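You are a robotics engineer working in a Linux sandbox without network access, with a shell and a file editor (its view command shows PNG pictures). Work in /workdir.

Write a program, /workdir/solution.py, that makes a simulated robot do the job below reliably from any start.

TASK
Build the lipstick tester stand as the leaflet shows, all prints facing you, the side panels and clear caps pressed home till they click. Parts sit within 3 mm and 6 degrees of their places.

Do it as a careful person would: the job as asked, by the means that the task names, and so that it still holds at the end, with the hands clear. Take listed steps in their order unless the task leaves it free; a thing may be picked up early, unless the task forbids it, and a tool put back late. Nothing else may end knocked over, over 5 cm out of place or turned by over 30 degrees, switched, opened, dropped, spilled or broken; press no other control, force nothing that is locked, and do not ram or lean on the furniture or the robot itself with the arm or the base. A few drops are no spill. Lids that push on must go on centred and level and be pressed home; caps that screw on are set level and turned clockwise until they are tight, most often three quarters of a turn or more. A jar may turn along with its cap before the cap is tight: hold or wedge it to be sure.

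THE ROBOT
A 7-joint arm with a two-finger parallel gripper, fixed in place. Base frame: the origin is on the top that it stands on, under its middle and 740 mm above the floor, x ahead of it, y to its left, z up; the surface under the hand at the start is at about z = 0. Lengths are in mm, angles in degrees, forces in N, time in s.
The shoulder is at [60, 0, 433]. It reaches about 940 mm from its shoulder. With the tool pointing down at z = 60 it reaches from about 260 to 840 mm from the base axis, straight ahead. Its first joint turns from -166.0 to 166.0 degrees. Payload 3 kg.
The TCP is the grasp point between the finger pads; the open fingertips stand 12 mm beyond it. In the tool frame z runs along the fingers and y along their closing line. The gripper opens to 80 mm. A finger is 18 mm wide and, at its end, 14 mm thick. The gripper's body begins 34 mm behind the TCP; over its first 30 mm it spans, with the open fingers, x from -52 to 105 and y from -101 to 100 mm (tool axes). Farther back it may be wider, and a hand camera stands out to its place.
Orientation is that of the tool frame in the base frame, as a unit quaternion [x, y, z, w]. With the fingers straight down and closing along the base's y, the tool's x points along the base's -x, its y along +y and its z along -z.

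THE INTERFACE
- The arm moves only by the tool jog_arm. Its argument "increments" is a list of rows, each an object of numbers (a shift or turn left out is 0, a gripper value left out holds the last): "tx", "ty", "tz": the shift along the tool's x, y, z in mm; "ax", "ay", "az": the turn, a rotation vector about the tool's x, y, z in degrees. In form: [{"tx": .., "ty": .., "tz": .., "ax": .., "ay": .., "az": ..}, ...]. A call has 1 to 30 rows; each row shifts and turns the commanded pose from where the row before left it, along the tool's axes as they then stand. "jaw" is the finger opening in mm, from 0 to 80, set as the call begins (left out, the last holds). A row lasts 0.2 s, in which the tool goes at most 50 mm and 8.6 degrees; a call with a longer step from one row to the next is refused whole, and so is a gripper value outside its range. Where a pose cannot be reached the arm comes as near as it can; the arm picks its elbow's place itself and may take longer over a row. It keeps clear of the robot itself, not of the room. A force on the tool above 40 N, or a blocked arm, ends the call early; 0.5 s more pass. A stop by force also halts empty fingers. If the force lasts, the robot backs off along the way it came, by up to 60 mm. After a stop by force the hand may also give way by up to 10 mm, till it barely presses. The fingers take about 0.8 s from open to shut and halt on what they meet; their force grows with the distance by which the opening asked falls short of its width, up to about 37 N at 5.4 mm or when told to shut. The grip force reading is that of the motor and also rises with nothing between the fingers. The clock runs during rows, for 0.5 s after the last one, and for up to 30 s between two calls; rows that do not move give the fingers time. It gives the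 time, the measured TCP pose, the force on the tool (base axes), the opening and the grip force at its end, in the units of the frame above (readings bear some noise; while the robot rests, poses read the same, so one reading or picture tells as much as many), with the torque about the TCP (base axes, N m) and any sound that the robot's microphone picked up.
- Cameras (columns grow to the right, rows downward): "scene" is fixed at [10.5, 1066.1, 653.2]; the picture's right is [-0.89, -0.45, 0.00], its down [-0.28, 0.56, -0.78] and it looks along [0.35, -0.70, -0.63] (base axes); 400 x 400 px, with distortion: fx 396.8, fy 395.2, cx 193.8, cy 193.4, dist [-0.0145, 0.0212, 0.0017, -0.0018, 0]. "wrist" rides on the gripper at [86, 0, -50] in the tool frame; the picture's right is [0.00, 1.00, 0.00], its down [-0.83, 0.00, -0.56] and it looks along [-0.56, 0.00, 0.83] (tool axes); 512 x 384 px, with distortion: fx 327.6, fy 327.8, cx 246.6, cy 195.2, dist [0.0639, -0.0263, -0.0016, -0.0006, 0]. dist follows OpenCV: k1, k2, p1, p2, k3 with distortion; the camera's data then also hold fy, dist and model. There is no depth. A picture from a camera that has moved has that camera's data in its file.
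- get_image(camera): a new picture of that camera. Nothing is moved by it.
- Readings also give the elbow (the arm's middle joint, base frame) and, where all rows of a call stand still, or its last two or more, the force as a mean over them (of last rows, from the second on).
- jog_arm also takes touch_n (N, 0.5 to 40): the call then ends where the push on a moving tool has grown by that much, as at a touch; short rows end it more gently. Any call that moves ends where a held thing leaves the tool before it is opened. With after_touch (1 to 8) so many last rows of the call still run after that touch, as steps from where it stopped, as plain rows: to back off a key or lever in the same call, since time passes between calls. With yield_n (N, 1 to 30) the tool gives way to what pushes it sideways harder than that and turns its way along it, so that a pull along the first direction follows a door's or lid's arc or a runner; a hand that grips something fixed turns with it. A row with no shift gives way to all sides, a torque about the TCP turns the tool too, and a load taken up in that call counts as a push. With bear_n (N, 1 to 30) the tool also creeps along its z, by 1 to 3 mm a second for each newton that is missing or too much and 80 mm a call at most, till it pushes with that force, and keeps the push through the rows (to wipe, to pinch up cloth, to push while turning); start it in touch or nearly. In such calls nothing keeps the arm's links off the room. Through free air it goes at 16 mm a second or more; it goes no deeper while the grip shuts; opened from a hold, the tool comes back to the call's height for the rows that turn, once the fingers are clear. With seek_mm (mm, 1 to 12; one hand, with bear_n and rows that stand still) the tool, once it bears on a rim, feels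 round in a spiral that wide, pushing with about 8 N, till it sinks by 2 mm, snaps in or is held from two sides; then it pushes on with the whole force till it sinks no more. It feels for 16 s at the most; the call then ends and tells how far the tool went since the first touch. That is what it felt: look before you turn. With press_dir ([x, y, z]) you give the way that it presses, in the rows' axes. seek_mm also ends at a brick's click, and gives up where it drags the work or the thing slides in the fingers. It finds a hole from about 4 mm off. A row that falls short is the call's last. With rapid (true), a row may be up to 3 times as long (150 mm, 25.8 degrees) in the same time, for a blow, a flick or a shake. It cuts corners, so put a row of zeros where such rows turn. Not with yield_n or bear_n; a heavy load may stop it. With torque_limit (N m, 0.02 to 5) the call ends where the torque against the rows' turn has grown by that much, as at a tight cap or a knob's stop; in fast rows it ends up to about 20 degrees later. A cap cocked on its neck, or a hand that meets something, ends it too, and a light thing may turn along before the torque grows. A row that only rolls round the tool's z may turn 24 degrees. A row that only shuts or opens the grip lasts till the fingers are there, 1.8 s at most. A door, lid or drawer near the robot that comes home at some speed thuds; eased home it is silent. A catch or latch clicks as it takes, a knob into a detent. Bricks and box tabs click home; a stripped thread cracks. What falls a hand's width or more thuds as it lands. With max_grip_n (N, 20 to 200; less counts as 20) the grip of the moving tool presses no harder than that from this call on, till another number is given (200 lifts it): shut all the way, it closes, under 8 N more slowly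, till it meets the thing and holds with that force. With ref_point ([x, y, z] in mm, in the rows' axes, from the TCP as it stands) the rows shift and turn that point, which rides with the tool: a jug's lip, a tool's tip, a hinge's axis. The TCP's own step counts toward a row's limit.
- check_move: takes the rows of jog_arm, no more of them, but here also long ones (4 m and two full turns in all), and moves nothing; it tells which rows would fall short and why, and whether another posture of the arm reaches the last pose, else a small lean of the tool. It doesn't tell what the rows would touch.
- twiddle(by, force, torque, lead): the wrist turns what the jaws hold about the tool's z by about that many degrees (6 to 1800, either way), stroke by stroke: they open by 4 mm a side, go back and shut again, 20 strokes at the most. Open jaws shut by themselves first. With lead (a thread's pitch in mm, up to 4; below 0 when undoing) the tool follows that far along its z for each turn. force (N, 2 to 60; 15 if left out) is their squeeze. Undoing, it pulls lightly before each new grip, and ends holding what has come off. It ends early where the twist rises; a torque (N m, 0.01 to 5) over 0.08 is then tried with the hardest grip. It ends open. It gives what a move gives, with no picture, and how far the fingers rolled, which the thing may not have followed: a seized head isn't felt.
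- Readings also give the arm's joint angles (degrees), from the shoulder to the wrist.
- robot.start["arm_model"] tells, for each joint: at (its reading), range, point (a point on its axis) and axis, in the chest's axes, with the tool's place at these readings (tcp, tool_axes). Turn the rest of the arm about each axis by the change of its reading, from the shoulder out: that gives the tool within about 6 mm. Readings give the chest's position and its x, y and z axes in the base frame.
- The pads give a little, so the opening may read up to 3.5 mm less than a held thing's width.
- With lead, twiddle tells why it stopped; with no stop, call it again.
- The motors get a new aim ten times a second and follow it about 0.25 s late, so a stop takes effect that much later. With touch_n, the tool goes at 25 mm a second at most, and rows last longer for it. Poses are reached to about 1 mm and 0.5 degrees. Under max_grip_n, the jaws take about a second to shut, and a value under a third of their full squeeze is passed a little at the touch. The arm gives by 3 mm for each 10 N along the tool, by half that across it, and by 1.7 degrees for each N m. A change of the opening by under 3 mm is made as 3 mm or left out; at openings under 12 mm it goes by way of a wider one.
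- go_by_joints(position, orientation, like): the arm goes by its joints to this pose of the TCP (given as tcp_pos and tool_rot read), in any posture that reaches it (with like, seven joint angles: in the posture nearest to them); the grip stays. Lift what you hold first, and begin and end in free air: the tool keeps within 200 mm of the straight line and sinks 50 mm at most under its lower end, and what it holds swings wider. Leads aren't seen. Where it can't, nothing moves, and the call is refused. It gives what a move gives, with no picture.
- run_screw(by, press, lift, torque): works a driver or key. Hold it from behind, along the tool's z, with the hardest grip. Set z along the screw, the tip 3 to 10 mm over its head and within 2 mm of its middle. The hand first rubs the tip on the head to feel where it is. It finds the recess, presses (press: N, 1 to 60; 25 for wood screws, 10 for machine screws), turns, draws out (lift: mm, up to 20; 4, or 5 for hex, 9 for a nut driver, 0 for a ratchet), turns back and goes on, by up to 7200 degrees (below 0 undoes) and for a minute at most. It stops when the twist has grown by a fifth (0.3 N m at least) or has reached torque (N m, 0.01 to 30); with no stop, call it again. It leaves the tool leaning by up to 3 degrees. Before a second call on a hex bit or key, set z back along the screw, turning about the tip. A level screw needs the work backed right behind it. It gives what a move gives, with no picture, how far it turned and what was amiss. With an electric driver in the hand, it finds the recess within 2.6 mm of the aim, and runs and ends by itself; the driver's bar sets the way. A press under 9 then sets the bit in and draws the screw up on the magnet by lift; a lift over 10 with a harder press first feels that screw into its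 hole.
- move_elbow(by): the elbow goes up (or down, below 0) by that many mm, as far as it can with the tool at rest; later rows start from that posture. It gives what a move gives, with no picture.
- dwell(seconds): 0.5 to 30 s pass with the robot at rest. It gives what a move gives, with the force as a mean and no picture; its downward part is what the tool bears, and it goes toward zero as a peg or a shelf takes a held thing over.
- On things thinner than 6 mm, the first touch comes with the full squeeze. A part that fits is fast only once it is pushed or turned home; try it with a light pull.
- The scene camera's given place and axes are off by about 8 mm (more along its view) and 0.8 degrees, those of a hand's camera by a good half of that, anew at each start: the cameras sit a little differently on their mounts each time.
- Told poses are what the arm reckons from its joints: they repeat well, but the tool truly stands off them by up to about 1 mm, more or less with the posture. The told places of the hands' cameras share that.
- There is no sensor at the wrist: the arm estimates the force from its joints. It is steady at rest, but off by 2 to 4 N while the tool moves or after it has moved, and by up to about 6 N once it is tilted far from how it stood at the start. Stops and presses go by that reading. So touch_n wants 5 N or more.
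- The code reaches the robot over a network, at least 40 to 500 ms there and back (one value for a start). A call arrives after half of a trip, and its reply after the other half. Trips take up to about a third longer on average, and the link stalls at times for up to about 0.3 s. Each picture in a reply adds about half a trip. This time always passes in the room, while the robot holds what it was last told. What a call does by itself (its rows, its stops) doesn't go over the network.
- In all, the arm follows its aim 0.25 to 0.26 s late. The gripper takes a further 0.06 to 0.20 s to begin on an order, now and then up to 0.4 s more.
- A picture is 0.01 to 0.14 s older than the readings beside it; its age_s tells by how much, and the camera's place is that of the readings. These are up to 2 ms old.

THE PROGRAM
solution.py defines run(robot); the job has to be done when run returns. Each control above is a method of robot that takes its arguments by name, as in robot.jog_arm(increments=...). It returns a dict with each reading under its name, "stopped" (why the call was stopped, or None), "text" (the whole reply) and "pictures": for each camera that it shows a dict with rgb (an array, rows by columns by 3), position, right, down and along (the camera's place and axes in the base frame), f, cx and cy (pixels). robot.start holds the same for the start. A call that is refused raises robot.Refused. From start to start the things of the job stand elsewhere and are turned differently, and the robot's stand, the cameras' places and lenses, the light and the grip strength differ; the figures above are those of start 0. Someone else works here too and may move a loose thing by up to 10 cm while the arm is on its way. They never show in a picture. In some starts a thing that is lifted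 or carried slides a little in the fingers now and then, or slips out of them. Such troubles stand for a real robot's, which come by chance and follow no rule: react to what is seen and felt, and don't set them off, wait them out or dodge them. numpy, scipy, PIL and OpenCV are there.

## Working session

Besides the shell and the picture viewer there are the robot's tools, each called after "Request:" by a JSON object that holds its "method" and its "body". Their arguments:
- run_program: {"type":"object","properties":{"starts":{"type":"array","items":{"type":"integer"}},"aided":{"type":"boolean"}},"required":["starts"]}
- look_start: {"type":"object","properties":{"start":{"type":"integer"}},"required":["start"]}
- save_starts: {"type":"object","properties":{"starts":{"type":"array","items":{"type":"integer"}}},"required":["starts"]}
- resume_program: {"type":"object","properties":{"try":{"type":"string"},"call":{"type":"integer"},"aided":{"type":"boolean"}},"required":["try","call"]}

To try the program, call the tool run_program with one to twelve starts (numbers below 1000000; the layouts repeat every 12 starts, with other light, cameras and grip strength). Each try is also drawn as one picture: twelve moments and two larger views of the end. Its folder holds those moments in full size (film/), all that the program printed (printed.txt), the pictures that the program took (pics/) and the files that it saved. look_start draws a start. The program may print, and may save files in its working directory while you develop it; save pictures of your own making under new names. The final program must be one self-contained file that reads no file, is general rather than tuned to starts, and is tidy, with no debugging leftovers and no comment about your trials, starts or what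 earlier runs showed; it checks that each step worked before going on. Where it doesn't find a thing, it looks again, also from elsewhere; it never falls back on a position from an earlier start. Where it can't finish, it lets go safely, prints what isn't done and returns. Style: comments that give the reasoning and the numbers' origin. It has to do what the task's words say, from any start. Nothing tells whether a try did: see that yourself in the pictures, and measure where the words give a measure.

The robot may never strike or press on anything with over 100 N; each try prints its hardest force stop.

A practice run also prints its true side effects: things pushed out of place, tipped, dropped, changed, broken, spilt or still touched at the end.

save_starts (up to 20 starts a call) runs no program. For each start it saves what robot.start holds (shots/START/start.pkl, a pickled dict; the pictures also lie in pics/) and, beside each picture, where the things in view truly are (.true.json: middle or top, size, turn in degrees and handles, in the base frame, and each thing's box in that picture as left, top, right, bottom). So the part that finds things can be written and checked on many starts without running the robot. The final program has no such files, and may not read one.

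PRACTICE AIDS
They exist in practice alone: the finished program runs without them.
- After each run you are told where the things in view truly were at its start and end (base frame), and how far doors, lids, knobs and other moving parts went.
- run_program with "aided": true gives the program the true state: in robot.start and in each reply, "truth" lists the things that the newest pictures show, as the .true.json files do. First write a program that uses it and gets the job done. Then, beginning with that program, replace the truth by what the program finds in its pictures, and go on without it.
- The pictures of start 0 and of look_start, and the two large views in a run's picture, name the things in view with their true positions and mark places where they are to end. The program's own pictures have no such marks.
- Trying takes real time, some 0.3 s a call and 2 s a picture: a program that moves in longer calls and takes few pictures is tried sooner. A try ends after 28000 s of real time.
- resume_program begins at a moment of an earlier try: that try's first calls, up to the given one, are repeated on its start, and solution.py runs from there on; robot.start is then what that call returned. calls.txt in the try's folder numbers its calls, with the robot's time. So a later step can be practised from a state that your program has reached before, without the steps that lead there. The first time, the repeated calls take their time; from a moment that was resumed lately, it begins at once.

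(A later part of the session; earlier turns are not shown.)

```bash
cd /workdir && cat src/f_job.py
```

```text
# ------------------------------------------------------------------- the job

# pose: in the plinth's frame; depth: from the rim to home; rise: where the way in begins.
Seat = namedtuple('Seat', 'kind pose depth rise')
# The leaflet's steps, with the places measured on the plinth, panels and bars.
# The white bar goes first, as the grey one would be in the hand's way.
HOLES = [shift(x - 28.5, y, z) for y, z in ((16.5, 74.5), (-39.5, 38.5)) for x in (-54, 0, 54)]
LIPSTICKS = [Seat(shade, hole, 13.5, 35) for shade, hole in zip(SHADES, HOLES)]
STEPS = [
    [Seat('panel', shift(x, -12, 8), 12, 35) for x in (-123.5, 66.5)],
    [Seat('white', shift(-28.5, -39.5, 34), 22, 45)],
    [Seat('grey', shift(-28.5, 16.5, 70), 22, 45)],
    LIPSTICKS[:3],
    LIPSTICKS[3:],
    [Seat('cap', raised(hole, 35.5), 21, 55) for hole in HOLES],
    [Seat('pot', shift(111.5, -26.5, 10), 10, 30)],
    [Seat('card', shift(-28.5, 60, 6), 14, 34)],
]
CLICKING = ('panel', 'cap')


class Job:
    def __init__(self, robot):
        self.arm = Arm(robot)
        self.scout = Scout(self.arm)
        self.planner = Planner(self.arm, self.scout)
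        self.origin = None  # where the held thing was taken from

    def loose(self, kind=None):
        return [t for t in self.arm.things if t.kind in KIT and t.kind != 'tray' and not t.seat
                and kind in (None, t.kind)]

    def fitted(self, seat):
        return next((t for t in self.arm.things if t.seat is seat), None)

    def pose_of(self, seat):
        return self.scout.plinth.pose @ seat.pose

    def hosts(self, seat):
        """The lipstick that a cap goes over, which is no obstacle to the fingers round the cap."""
        return [t for t in self.arm.things if seat.kind == 'cap' and t.seat and t.kind in SHADES
                and norm(t.seat.pose[:2, 3] - seat.pose[:2, 3]) < 1]

    # ---- single moves

    def pick(self, thing, way, views):
        """Go near, see that the thing is still there, and take it. The opening
        then has to be its width, less the 3.5 mm that the pads may give."""
        arm, before, middle, (_, grasp, stance) = self.arm, thing.pose, thing.middle(), way
        arm.jaws(stance.opening)
        arm.travel(stance.start, stance.q)
        view = self.scout.snap()
        if len(outline(thing, view, arm.bodies())[0]) > 30:
            if self.scout.refine(thing, [view]) < FOUND or norm(thing.middle() - middle) > 7:
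                thing.pose = before
                if not thing.steady:
                    raise Lost(thing)
            elif thing.askew or thing.kind in ('panel', 'card'):  # one view says too little of these
                self.scout.refine(thing, views + [view])
        goal = thing.pose @ inv(before) @ stance.pose
        arm.line(goal @ shift(z=-45))
        arm.jog(goal, step=5, touch_n=9)
        if arm.is_at(goal, 2.5):
            arm.jaws(0, max_grip_n=20 if thing.kind == 'cap' else 200)  # a cap's wall is thin
        if not (arm.is_at(goal, 4) and max(grasp.width - 3.5, 1) < arm.width < grasp.width + grasp.slack + 1.5):
            arm.jaws(stance.opening)
            arm.line(goal @ shift(z=-55))
            raise Lost(thing)
        arm.held, arm.hold, arm.grip, self.origin = thing, hold_of(grasp), arm.width, goal @ inv(grasp.pose)
        arm.line(raised(goal, 20), step=15)

    def hover(self, target, rise, but=()):
        """Carry the load to above its target. Gives the stance."""
        arm = self.arm
        grasp = Grasp(inv(arm.hold), arm.grip, 0)
        stance = self.planner.stances(arm.held, [target], [grasp], rise + arm.sag(), but)[0][0]
        if stance.pose is None:
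            raise NoWay('there is no room to set it down')
        arm.travel(stance.start, stance.q)
        return stance

    def bear(self, force, **options):
        self.arm.jog(self.arm.aim, bear_n=force, press_dir=(-self.arm.pose[2, :3]).tolist(), **options)

    def press_till_click(self, forces=(23, 30)):
        """Caps click at 12 to 18 N and panels under 25 N; the force reading may be 4 N off.
        One push is always given, since a cap can click a millimetre short of home."""
        for force in forces:
            self.bear(force, still=8)
            if self.arm.clicked:
                break

    def settle_card(self, goal):
        """Let go bolt upright, the card would topple, kick its foot across the slot and
        lean by 3 degrees. So rock it forward between loose fingers, which levers its foot
        to the back wall, and then rest it against that wall at about 1 degree. The push
        for that is right to a millimetre only, so a new try makes it longer or shorter."""
        arm, back = self.arm, self.scout.plinth.pose[:3, 1]
        push, here = (1.8, 2.5, 3.3)[arm.held.mishaps % 3], raised(goal, (arm.pose - goal)[2, 3])
        arm.jaws(6)
        arm.jog([shift(*-7 * back) @ here, shift(*push * back) @ here], step=1.5)

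    def gauge_card(self, stance, depth):
        """The floor of the slot under a card that has slid in the fingers feels like its rim. So
        stand it on the flat before the slot, which also sets it square. Gives if it had slid."""
        arm, aside = self.arm, shift(*-9 * self.scout.plinth.pose[:3, 1])
        arm.line(aside @ stance.start)
        self.feel_in(raised(aside @ stance.pose, depth), 0)
        self.bear(10, still=14)
        slide = np.clip((arm.pose - stance.pose)[2, 3] - depth, -10, 30)
        arm.line(aside @ stance.start, step=10)
        arm.hold = arm.hold @ shift(z=-slide)
        return slide > 3

    def feel_in(self, goal, depth):
        """Lower the load till it touches, then ease it in: first by a push, which
        the chamfers guide, then by a spiral. Gives how high it stays, and if it is in.
        A load that has slid in the fingers touches early and stays high, but sinks as far."""
        arm = self.arm
        arm.jog(raised(goal, -6), step=2.5, touch_n=5)
        gap = first = (arm.pose - goal)[2, 3]
        for options in (dict(still=8), dict(still=2, seek_mm=3)):
            if max(2.5, first - depth + 2.5) < gap < depth + 14 and depth:
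                self.bear(12, **options)
                gap = (arm.pose - goal)[2, 3]
        return gap, -5 < gap < max(depth - 4.5, first - 0.6 * depth)

    def let_go(self, pose, opening, rise):
        arm = self.arm
        thing, arm.held = arm.held, None
        thing.pose, thing.views = pose, []
        arm.jaws(opening)
        arm.line(raised(arm.pose, rise), step=15)

    def set_down(self, rest):
        thing, stance = self.arm.held, self.hover(rest, 35)
        slotted = thing.kind in ('panel', 'card') and rest[2, 2] > 0.99  # back into the rack
        self.feel_in(stance.pose, (26 - rest[2, 3]) * slotted)
        thing.margin = 1.0
        self.let_go(rest, stance.opening, 35)
        if thing.round and 0.1 < abs(rest[2, 2]) < 0.9:  # it tips over, and may roll
            raise Lost(thing)

    def stand_is_there(self, view):
        """False if the picture shows the stand's place, but no more edges within 2 mm of it than chance gives."""
        found = []
        for thing in self.arm.things:
            if thing is self.scout.plinth or (thing.seat and thing.kind != 'cap'):
                points, *edges = outline(thing, view, self.arm.bodies() + [self.arm.held])
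                if len(points):
                    offsets, trust = find_edges(view, *edges, 4)
                    depths = norm(apply(thing.pose, points) - view.eye())
                    found += list(trust * (np.abs(offsets) * depths / view.focal[0] < 2))
        return len(found) < 60 or np.mean(found) > 0.15

    def fit_in(self, thing, seat, askew):
        """Note a part as being in its seat."""
        thing.seat, thing.pose, thing.home, thing.askew = seat, self.pose_of(seat), seat.kind not in CLICKING, askew

    def insert(self, seat):
        """Put the load into its seat, measuring the stand anew after a miss."""
        arm, thing, slid = self.arm, self.arm.held, False
        for attempt in range(3):
            if attempt and not slid:
                self.scout.check_stand()
            stance = self.hover(self.pose_of(seat), seat.rise, self.hosts(seat))
            if attempt or self.stand_is_there(self.scout.snap()):
                arm.clicked = False
                gap, inside = self.feel_in(stance.pose, seat.depth)
                if inside:
                    if seat.kind == 'panel':
                        self.press_till_click()
                    elif seat.kind == 'cap':  # from 20 N on it slides in the fingers
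                        self.press_till_click((16, 20))
                    elif seat.kind == 'card':
                        self.settle_card(stance.pose)
                    self.fit_in(thing, seat, gap > 2.5)
                    self.let_go(thing.pose, stance.opening, seat.rise)
                    thing.home |= arm.clicked
                    return
                arm.line(stance.start, step=10)
                slid = seat.kind == 'card' and self.gauge_card(stance, seat.depth)
                if attempt and seat.kind == 'cap' and gap > 35:
                    if gap < 44:  # its lid meets the lipstick's tip at 41 mm; another cap would stop it at 46
                        over = inv(thing.pose) @ flipped(thing)
                        arm.hold, self.origin = arm.hold @ over, self.origin @ over
                    break
        thing.sure = False
        raise Trouble('it does not go in')

    def deliver(self, seat):
        """Insert the load. If it slips out right over its seat, it has most likely fallen in."""
        arm = self.arm
        try:
            self.insert(seat)
        except Lost as lost:
            over = (self.pose_of(seat) @ inv(arm.hold))[:2, 3]
            if max(norm(place[:2] - over) for place in lost.places) > 4:
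                raise
            self.fit_in(lost.thing, seat, True)
            arm.line(raised(arm.pose, 20), step=15)

    def press(self, thing):
        """Press a part home with the shut fingertips, till it clicks."""
        arm = self.arm
        top = apply(thing.pose, [0, 6, 62] if thing.kind == 'panel' else [0, 0, thing.height])
        tools = np.array([shift(*top + tip_depth(lean) * Z) @ hand_down(yaw, lean)
                          for lean in (0, 10, -10) for yaw in range(0, 360, 15)])
        q, cost = arm.kin.postures(raised(tools, 20))
        room = arm.hand_room(tools, 0, [thing, *self.hosts(thing.seat)])
        free = (room > 2) & (room_around(apply(raised(tools, 6), fingers(0)), [thing]) > 3)  # a panel has a post
        cost += np.where(free, -room / 10, np.inf) + 3 * (tools[:, 2, 2] > -0.999) + np.abs(q - arm.q).max(1) / 90
        k = np.argmin(cost)
        if not np.isfinite(cost[k]):
            raise Trouble('there is no room to press')
        arm.travel(raised(tools[k], 35))
        arm.jaws(0, max_grip_n=20)
        arm.clicked = False
        arm.jog(raised(tools[k], -3), step=2.5, touch_n=5)
        met = arm.reply['stopped'] and -1.5 < (arm.pose - tools[k])[2, 3] < thing.seat.depth
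        if met:
            self.press_till_click()
        gap = (arm.pose - tools[k])[2, 3]
        arm.line(raised(tools[k], 35))
        thing.home = arm.clicked
        if not (arm.clicked or met and gap < 3):
            raise Lost(thing)

    def feel_for_cap(self, seat):
        """A clear cap that has fallen on to a lipstick is hard to see, but it stands 5 mm over the tip."""
        self.scout.check_stand()
        cap = Thing('cap', shift())
        self.fit_in(cap, seat, True)
        with suppress(Lost):
            self.press(cap)
            self.arm.things.append(cap)

    @staticmethod
    def sits(thing, target):
        """If a thing is within the task's 3 mm and 6 degrees of a pose. Only the card
        has the play to come near that, so it leaves 0.5 mm for the camera's error."""
        miss = untwist(inv(target) @ thing.pose)
        return (norm(thing.middle() - apply(target, thing.height / 2 * Z)) < (2.5 if thing.kind == 'card' else 3)
                and (angle(thing.pose[:3, 2], Z) if thing.round else norm(miss[3:])) < 6)

    def verify(self, thing):
        """See that a part sits in its seat. A click is proof enough; if not
        even its height was felt, it takes two views to tell."""
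        views = []
        for _ in range(3):
            views.append(self.scout.check_stand(thing, views))
            seen = Thing(thing.kind, thing.pose)
            seen.askew, seen.seat = thing.askew, thing.seat
            share = fit(seen, views, self.arm.bodies([thing]), *self.scout.leeway(seen))
            if (thing.home and thing.kind in CLICKING
                    or share > FOUND and self.sits(seen, thing.pose) and len(views) > thing.askew):
                thing.askew = False
                return
        if share < 0.3:
            raise Lost(thing)
        thing.seat, thing.home, thing.pose, thing.askew = None, False, seen.pose, True
        raise Trouble(f'the {thing.kind} does not sit well')

    # ---- whole parts

    def move_aside(self, thing):
        """Move a part to a free place in front of the stand."""
        seat = next(s for step in STEPS for s in step if s.kind == thing.kind and not self.fitted(s))
        views = self.scout.inspect(thing)
        way, rest = self.planner.plan(thing, self.pose_of(seat), seat.rise, self.hosts(seat), -np.inf)
        self.pick(thing, way, views)
        self.set_down(rest)

    def is_barred(self, thing):
        """If the parts that are fitted before this one would keep the hand from it."""
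        last = next(k for k, step in enumerate(STEPS) if any(seat.kind == thing.kind for seat in step))
        built, others = [Thing(s.kind, self.pose_of(s), 3) for step in STEPS[:last + 1] for s in step], self.loose()
        self.arm.things += built
        barred = self.planner.ease(thing, others)
        del self.arm.things[-len(built):]
        return barred > 12 and barred > self.planner.ease(thing, others) + 2

    def clear_back(self):
        """Move forward, while there is room, the parts that the stand would bar the hand from."""
        for _ in range(3):
            for thing in self.loose():
                if thing.round and not thing.cleared and thing in self.arm.things:
                    thing.cleared = not self.is_barred(thing) or self.attempt(self.move_aside, thing)
                    if not thing.cleared and thing in self.arm.things:
                        self.make_room(thing)

    def make_room(self, thing):
        """Move a neighbour that keeps the hand from a part."""
        near = [t for t in self.loose() if t.round and t is not thing and thing.distance(t.middle()) < 140]
        near.sort(key=lambda t: (self.planner.ease(thing, [t]), thing.distance(t.middle())))
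        return any(self.attempt(self.move_aside, other) for other in near[:3])

    def push_out(self, thing):
        """Push a part that lies where it can't be grasped towards the open. It may roll on, so look for it then."""
        arm, ((above, start, end), q) = self.arm, self.planner.push(thing)
        arm.jaws(0, max_grip_n=20)
        arm.travel(above, q)
        arm.jog(start, step=5, touch_n=9)
        if arm.is_at(start, 2.5):
            arm.jog(end, step=5, touch_n=12)
            arm.line(start, step=10)
        arm.line(above)
        raise Lost(thing)

    def choose(self, seat):
        """The part for a seat: one that has fallen there, else the nearest of those
        that gave least trouble. Anything else that lies on the seat is moved first."""
        while not self.loose(seat.kind):
            self.scout.find_again(seat.kind, [])
        way_in = apply(self.pose_of(seat), Thing(seat.kind, shift()).skin(5))
        there = [t for t in self.loose() if t.distance(np.vstack([way_in, way_in + seat.rise * Z])).min() < 2]
        thing = min(self.loose(seat.kind), key=lambda t: (t not in there, t.mishaps, norm(t.middle())))
        for other in there:
            if other is not thing:
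                self.move_aside(other)
        return thing

    def mount(self, seat, again):
        """Bring one part to its seat, if need be by way of the table, and make it fast."""
        if again and seat.kind == 'cap' and not self.fitted(seat):
            self.feel_for_cap(seat)
        thing = self.fitted(seat)
        if not thing:
            thing = self.choose(seat)
            thing.mishaps += 1
            for limit in (9, 25, np.inf):
                views = self.scout.inspect(thing)
                target = self.pose_of(seat)
                if self.sits(thing, target):  # it was only lost from sight
                    self.fit_in(thing, seat, True)
                    break
                try:
                    way, rest = self.planner.plan(thing, target, seat.rise, self.hosts(seat), limit)
                except NoWay:
                    if thing.mishaps > 1 and not self.make_room(thing):
                        if thing.round and not thing.upright() and not self.planner.ways(thing):
                            self.push_out(thing)
                    raise
                self.pick(thing, way, views)
                if rest is target:
                    self.deliver(seat)
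                    break
                self.set_down(rest)
        if not thing.home:
            self.press(thing)
        if seat.kind != 'cap' or not thing.home:
            self.verify(thing)

    def recover(self, lost):
        """Find a lost thing at once, for till then it is an unknown obstacle."""
        old, arm = lost.thing, self.arm
        arm.jog(raised(arm.pose, 3))  # a drop may be told only now, and would end the next move
        new = self.scout.find_again(old.kind, lost.places)
        new.mishaps, new.steady = old.mishaps, norm(new.middle() - old.middle()) < 4

    def attempt(self, action, *arguments):
        """Do something; if it goes wrong, get the hand free and find what is lost. Gives if it worked."""
        arm = self.arm
        try:
            action(*arguments)
            return True
        except Lost as lost:
            print(f'Looking again: {lost}.')
            arm.things.remove(lost.thing)
            self.attempt(self.recover, lost)
        except (Trouble, arm.robot.Refused, ValueError, IndexError) as trouble:  # the last two from empty pictures
            print(f'Trying again: {trouble}.')
            if arm.held and action not in (self.set_down, self.give_up_load):
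                if not self.attempt(self.set_down, self.origin) and arm.held:
                    self.attempt(self.give_up_load)
        return False

    def give_up_load(self):
        """Lower the load on to whatever is under it, and open."""
        arm, thing = self.arm, self.arm.held
        arm.jog(raised(arm.pose, 15))  # it may be pressing on something already
        arm.jog(raised(arm.pose, 15 - arm.pose[2, 3]), step=5, touch_n=6)
        self.let_go(arm.pose @ arm.hold, arm.grip + 12, 40)
        raise Lost(thing)

    def build(self):
        """Take the steps in order, each only once the one before is done. Gives the seats that stay empty."""
        if not any(self.attempt(self.scout.survey) for _ in range(3)):
            return [seat for step in STEPS for seat in step]
        for step in STEPS:
            self.clear_back()
            todo = list(step)
            for again in range(10):
                todo = [seat for seat in todo if not self.attempt(self.mount, seat, again)]
            if todo:
                break
        return [seat for step in STEPS for seat in step if not (self.fitted(seat) and self.fitted(seat).home)]


def run(robot):
    job = Job(robot)
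    left = job.build()
    if job.scout.plinth:
        job.attempt(job.scout.stand_back)
    print('Not done: ' + ', '.join(seat.kind for seat in left) if left else 'The stand is built.')
```

```bash
cd /workdir && cat src/b_arm.py
```

```text
# ---------------------------------------------------------------- kinematics

class Kinematics:
    """The arm as robot.start describes it. Joint angles are in degrees, and
    every method takes a stack of them, to weigh many candidates at once."""

    def __init__(self, start):
        model = start['arm_model']
        chest = shift(*start['chest position'])
        self.at = np.array(model['at'])
        self.low, self.high = np.array(model['range']).T
        self.points = apply(chest, model['point'])
        self.axes = unit(np.array(model['axis']))
        tool_axes = Rotation.from_matrix(np.array(model['tool_axes']).T).as_matrix()
        self.tool = chest @ rigid(tool_axes, model['tcp'])
        self.shoulder = self.points[0]

    def forward(self, q):
        """The tool's poses, and a point and the direction of each joint's axis."""
        R, t = np.tile(np.eye(3), (len(q), 1, 1)), np.zeros((len(q), 3))
        points, axes = [], []
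        for point, axis, change in zip(self.points, self.axes, np.radians(q - self.at).T):
            points.append(R @ point + t)
            axes.append(R @ axis)
            K, change = np.cross(np.eye(3), axis), change[:, None, None]
            R = R @ (np.eye(3) + np.sin(change) * K + (1 - np.cos(change)) * (K @ K))
            t = points[-1] - R @ point
        T = np.tile(np.eye(4), (len(q), 1, 1))
        T[:, :3, :3], T[:, :3, 3] = R, t
        return T @ self.tool, np.stack(points, 1), np.stack(axes, 1)

    def solve(self, goals, q, rounds=14, settle=False):
        """Damped least squares from the postures q. To `settle` is to use the spare
        freedom to keep the elbow up and the joints off their limits. Gives q and if it fits."""
        q = np.array(np.broadcast_to(q, (len(goals), 7)))
        for k in range(rounds + 1):
            T, points, axes = self.forward(q)
            spin = Rotation.from_matrix(goals[:, :3, :3] @ T[:, :3, :3].transpose(0, 2, 1))
            miss = np.hstack([(goals - T)[:, :3, 3] / 300, spin.as_rotvec()])
            if k == rounds:
                return q, norm(miss) < 0.002
            J = np.concatenate([np.cross(axes, T[:, None, :3, 3] - points) / 300, axes], 2)
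            pull = np.maximum(self.low + 15 - q, 0) - np.maximum(q - self.high + 15, 0)
            weight = (pull != 0) * 1.0
            pull[:, 2], weight[:, 2] = -q[:, 2], 0.1
            weight *= 0.03 * 0.7 ** k if settle and k < rounds - 5 else 0
            damping = 1e-5 + 0.1 * np.sum(miss ** 2, 1)
            normal = J @ J.transpose(0, 2, 1) + (weight + damping[:, None])[:, None] * np.eye(7)
            want = J @ miss[..., None] + (weight * np.radians(pull))[..., None]
            step = np.degrees(np.linalg.solve(normal, want)[..., 0])
            step *= np.minimum(1, 30 / (np.abs(step).max(1) + 1e-9))[:, None]
            q = np.clip(q + step, self.low + 0.5, self.high - 0.5)

    def within(self, goals):
        """A quick test of reach: up to the wrist, 207 mm behind the TCP, the links add up to 808 mm."""
        return norm(goals[:, :3, 3] - 207 * goals[:, :3, 2] - self.shoulder) < 808

    def postures(self, goals):
        """The easiest posture for each goal and its strain, infinite if there
        is none. Wrist bent either way and straight are tried in turn."""
        best, strain = np.zeros((len(goals), 7)), np.full(len(goals), np.inf)
        wrists = goals[:, :3, 3] - 207 * goals[:, :3, 2] - self.shoulder
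        for swing, bend in ((0, 0), (-25, 70), (25, -70), (0, 140), (0, -140)):
            todo = np.nonzero((strain > 3) & self.within(goals))[0]
            if not len(todo):
                break
            q = np.tile([0.0, 25, swing, 115, bend, 40, 0], (len(todo), 1))
            q[:, 0] = heading(wrists[todo].T) - swing
            rest = inv(self.forward(q)[0]) @ goals[todo]
            roll = np.degrees(np.arctan2(rest[:, 1, 0] - rest[:, 0, 1], rest[:, 0, 0] + rest[:, 1, 1]))
            lowest = (self.low[6] + self.high[6]) / 2 - 180
            q[:, 6] = (roll - lowest) % 360 + lowest
            q, fits = self.solve(goals[todo], q, 30, settle=True)
            new = np.where(fits, self.strain(q), np.inf)
            better = new < strain[todo]
            best[todo[better]], strain[todo[better]] = q[better], new[better]
        return best, strain

    def strain(self, q):
        """Grows near a joint's limit, with a swung elbow and with a straight one."""
        spare = np.minimum(q - self.low, self.high - q)
        spare[:, 3] = np.minimum(spare[:, 3], 0.6 * np.abs(q[:, 3] - 27))
        return np.sum(np.maximum(1 - spare / 15, 0) ** 2, 1) * 8 + np.abs(q[:, 2]) / 25 + (q[:, 4] / 100) ** 2


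# -------------------------------------------------------------------- motion

class Trouble(Exception):
    """A step did not work out; the caller looks again and tries anew."""


class NoWay(Trouble):
    """There is no room for a move, which therefore was not begun."""


class Lost(Trouble):
    """A thing is not where it should be; `places` are where to look for it."""

    def __init__(self, thing, places=None):
        super().__init__(f'the {thing.kind} is not where it should be')
        self.thing, self.places = thing, [thing.middle()] if places is None else places


class Arm:
    """Moves the tool, keeping clear of `things`."""

    def __init__(self, robot):
        self.robot = robot
        self.kin = Kinematics(robot.start)
        self.things = [Thing('mount', shift(), 4), Thing('pole', shift(-150, 180)),
                       Thing('column', shift(*self.kin.shoulder[:2]), 10)]
        self.held = self.hold = None  # the thing in the fingers, and its pose in the tool frame
        self.grip = 0.0  # the opening with which it was taken
        self.random = np.random.default_rng(0)
        self.clicked = False  # set by a click, cleared by whoever listens for one
        self.reply = robot.start
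        self.take(robot.start)
        self.aim = self.pose

    def take(self, reply):
        """Note a reply's readings, and raise the alarm if the fingers have shut on nothing."""
        self.reply, before = reply, np.array(self.reply['tcp_pos'])
        self.pose = rigid(Rotation.from_quat(reply['tool_rot']).as_matrix(), reply['tcp_pos'])
        self.q = np.array(reply['joint angles'])
        self.width = reply['width']
        self.clicked |= any(sound in str(reply.get('heard')) for sound in ('snap', 'click'))
        if self.held and (self.width < 0.4 * self.grip or 'left the tool' in str(reply['stopped'])):
            thing, self.held, self.aim = self.held, None, self.pose
            raise Lost(thing, [(before + self.pose[:3, 3]) / 2, before])
        return reply

    def obstacles(self, but=()):
        return [t for t in self.things if t is not self.held and t not in but]

    def bodies(self, but=()):
        """The obstacles that are really there, and so can hide something."""
        return [t for t in self.obstacles(but) if t.kind not in KEEP_OUTS]

    def sag(self):
        """How far the load may slide down and still be held. Only the card has so long a hold to lose."""
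        return 25 if self.held and self.held.kind == 'card' else 0

    def hand_room(self, poses, opening, but=(), enough=30.0):
        """Room around the hand. The fingertips may come right down to the table."""
        body, tips = apply(poses, HAND), apply(poses, fingers(opening))
        room = room_around(np.hstack([body, tips]), self.obstacles(but), enough)
        room = np.minimum(room, 2 * body[..., 2].min(1))
        return np.where(tips[..., 2].min(1) < 0, -1, room)

    def link_room(self, q):
        """Room around the forearm and wrist, as balls 62 mm in radius (they
        bulge by 75 mm along the sixth axis), and between hand and upper arm."""
        T, joints, axes = self.kin.forward(q)
        elbow, wrist, flange = joints[:, 3], joints[:, 5], joints[:, 6]
        balls = [elbow + (wrist - elbow) * s for s in np.linspace(0, 1, 7)]
        balls += [wrist + 75 * axes[:, 5], wrist + 65 * axes[:, 5] + (elbow - wrist) / 4]
        balls = np.stack(balls + [flange - back * T[:, :3, 2] for back in (60, 107, 135)], 1)
        outer = [t for t in self.obstacles() if t.kind != 'column']
        room = np.minimum(room_around(balls, outer, 100.0), balls[..., 2].min(1)) - 62
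        upper = np.stack([joints[:, 1] + (elbow - joints[:, 1]) * s for s in (0.2, 0.5, 0.8)], 1)
        gaps = norm(apply(T, HAND[::12])[:, :, None] - upper[:, None])
        return np.minimum(room, gaps.min((1, 2)) - 85)

    def path_room(self, q):
        """Room at each posture of a free move, for the load too."""
        poses = self.kin.forward(q)[0]
        points = [HAND[::2], fingers(self.width)[::2]]
        if self.held:
            points += [apply(self.hold, self.held.skin(12) - sag * Z) for sag in {0, self.sag()}]
        points = apply(poses, np.vstack(points))
        room = np.minimum(room_around(points, self.obstacles()), points[..., 2].min(1))
        return np.minimum(room, self.link_room(q))

    def jog(self, goals, step=30.0, still=0, **options):
        """Go through the poses in straight lines, then stand for `still` rows. A row
        may have 50 mm and 8.6 degrees, and a call 30 rows."""
        rows, here = [], self.aim
        for goal in np.reshape(goals, (-1, 4, 4)):
            way = untwist(inv(here) @ goal)
            count = int(np.ceil(max(norm(way[:3]) / step, norm(way[3:]) / 7, 1e-6)))
            stops = [twist(way * k / count) for k in range(count + 1)]
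            rows += [untwist(inv(a) @ b) for a, b in zip(stops, stops[1:])]
            here = goal
        rows += [np.zeros(6)] * still
        rows = [dict(zip(('tx', 'ty', 'tz', 'ax', 'ay', 'az'), map(float, row))) for row in rows]
        for first in range(0, len(rows), 30):
            if self.take(self.robot.jog_arm(increments=rows[first:first + 30], **options))['stopped']:
                break
        feeling = self.reply['stopped'] or 'bear_n' in options
        self.aim = self.pose if feeling or not self.is_at(here, 2.5) else here
        return self.reply

    def is_at(self, goal, within):
        miss = untwist(inv(self.pose) @ goal)
        return norm(miss[:3]) < within and norm(miss[3:]) < within

    def line(self, goal, step=30.0, **options):
        """Go straight to a pose. After a press the robot's own aim lies deeper
        than the tool, by an untold amount, which a second try makes up."""
        for _ in range(2):
            if self.jog(goal, step, **options)['stopped']:
                break
            if self.is_at(goal, 2.5):
                return
        raise Trouble(f"a move fell short ({self.reply['stopped']})")

    def jaws(self, opening, still=1, **options):
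        return self.jog(self.aim, still=still, jaw=float(opening), **options)

    def swing(self, q, longest=50.0):
        """Go to the posture q by the joints. Over a long leg the robot may
        choose a way of its own, so no joint turns by more than `longest`."""
        for stop in np.linspace(self.q, q, int(np.abs(q - self.q).max() / longest) + 2)[1:]:
            goal = self.kin.forward(stop[None])[0][0]
            try:
                self.take(self.robot.go_by_joints(
                    position=goal[:3, 3].tolist(), like=stop.tolist(),
                    orientation=Rotation.from_matrix(goal[:3, :3]).as_quat().tolist()))
            except self.robot.Refused as refusal:
                if longest < 10:
                    raise Trouble(f'a move was refused ({refusal})') from None
                self.swing(stop, longest / 2)
            arrived = not self.reply['stopped'] and self.is_at(goal, 6)
            self.aim = goal if arrived else self.pose  # later rows count from the aim, not from the reading
            if not arrived:
                raise Trouble(f"a move fell short ({self.reply['stopped']})")

    def column(self, pose, q):
        """Heights straight above a pose that the arm can rise to, with their postures."""
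        heights = np.array([0, 20, 45, 75, 110, 150, 200, 260.0])
        above, fits = self.kin.solve(np.array([raised(pose, h) for h in heights]), q)
        above[0], fits[0] = q, True
        room = self.path_room(above)
        fits[1:] &= (room[1:] >= min(room[0], 10) - 3) & (np.abs(np.diff(above, axis=0)).max(1) < 35)
        good = np.logical_and.accumulate(fits)
        good &= room >= min(room[good].max(), 10)
        return heights[good], above[good]

    def is_free(self, a, b, room_a, room_b, wanted):
        """If the joints can go straight from a to b, with the wanted room except
        near tighter ends, and within what go_by_joints allows the tool."""
        q = np.linspace(a, b, int(np.abs(b - a).max() / 2.5) + 5)
        tcp = self.kin.forward(q)[0][:, :3, 3]
        if (tcp[:, 2].min() < min(tcp[0, 2], tcp[-1, 2]) - 35
                or norm(tcp - np.linspace(tcp[0], tcp[-1], len(q))).max() > 150):
            return False
        need = np.minimum(wanted, np.minimum(room_a - 2 + 0.2 * norm(tcp - tcp[0]),
                                             room_b - 2 + 0.2 * norm(tcp - tcp[-1])))
        return all((self.path_room(q[k::4]) >= need[k::4]).all() for k in (2, 0, 1, 3))

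    def detours(self, q, other):
        """Random postures: some a little above q, some on the way from
        it to a high posture in which the tool is over all on the table."""
        pose = self.kin.forward(q[None])[0][0]
        steps = self.random.normal([0, 0, 50, 0, 0, 0], [70, 70, 50, 8, 8, 8], (30, 6))
        steps[:8, 2:] = 5, 0, 0, 0  # level ones lead out from under something
        close, fits = self.kin.solve(np.array([shift(*s[:3]) @ pose @ twist(s * [0, 0, 0, 1, 1, 1])
                                               for s in steps]), q)
        between = q + (other - q) * self.random.uniform(-0.1, 0.5, (15, 1))
        high = np.array([[b[0] + b[2], -10, 0, 130, 0, 60, b[6] + b[4]] for b in between])
        far = between + (high - between) * self.random.uniform(0.2, 1, (15, 1))
        return np.clip(np.vstack([close[fits], far]), self.kin.low + 3, self.kin.high - 3)

    def route(self, goal, q_goal, rooms=(20, 20, 12, 12, 8, 8)):
        """A free way: straight up, across by the joints, and straight down.
        Low ways come first, so that a load has least far to fall. It is the
        shortest path through a few postures, each leg tested only when needed.
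        If there is none, other postures are tried, and with less room."""
        lifts, first = self.column(self.pose, self.q)
        drops, last = self.column(goal, q_goal)
        vias = np.vstack([self.detours(first[min(3, len(first) - 1)], q_goal),
                          self.detours(last[min(3, len(last) - 1)], self.q)])
        nodes = np.vstack([first, last, vias[self.path_room(vias) > rooms[0] + 0.5]])
        room, z = self.path_room(nodes), self.kin.forward(nodes)[0][:, 2, 3]
        queue, done = [(lift, i, (i,)) for i, lift in enumerate(lifts)], set()
        for _ in range(6000):
            if not queue:
                break
            cost, i, path = heapq.heappop(queue)
            if i < 0:
                return lifts[path[0]], nodes[list(path)]
            j = path[max(len(path) - 2, 0)]
            if i in done or (j != i and not self.is_free(nodes[j], nodes[i], room[j], room[i], rooms[0])):
                continue
            done.add(i)
            if 0 <= i - len(first) < len(last):
                heapq.heappush(queue, (cost + drops[i - len(first)], -1, path))
            for k in set(range(len(first), len(nodes))) - done:
                leg = 150 + np.abs(nodes[k] - nodes[i]).max() + 0.3 * (z[i] + z[k])
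                heapq.heappush(queue, (cost + leg, k, path + (k,)))
        if len(rooms) == 1:
            raise NoWay('there is no free way')
        return self.route(goal, q_goal, rooms[1:])

    def travel(self, goal, q_goal=None):
        """Go to a pose in free air."""
        if q_goal is None:
            q, strain = self.kin.postures(goal[None])
            if not np.isfinite(strain[0]):
                raise NoWay('a pose is out of reach')
            q_goal = q[0]
        if self.path_room(q_goal[None])[0] < -2:
            raise NoWay('something is in the way')
        near = np.abs(q_goal - self.q).max() < 25
        if near:
            room = self.path_room(np.linspace(self.q, q_goal, 8))
            near = room.min() > min(room[0], room[-1], 14) - 1
        if not near:
            for _ in range(3):  # on the way up the robot picks its own posture
                lift, stops = self.route(goal, q_goal)
                if lift:
                    self.line(raised(self.pose, lift))
                if np.abs(stops[0] - self.q).max() < 12:
                    break
            for q in stops[1:]:
                self.swing(q)
        self.line(goal)
```

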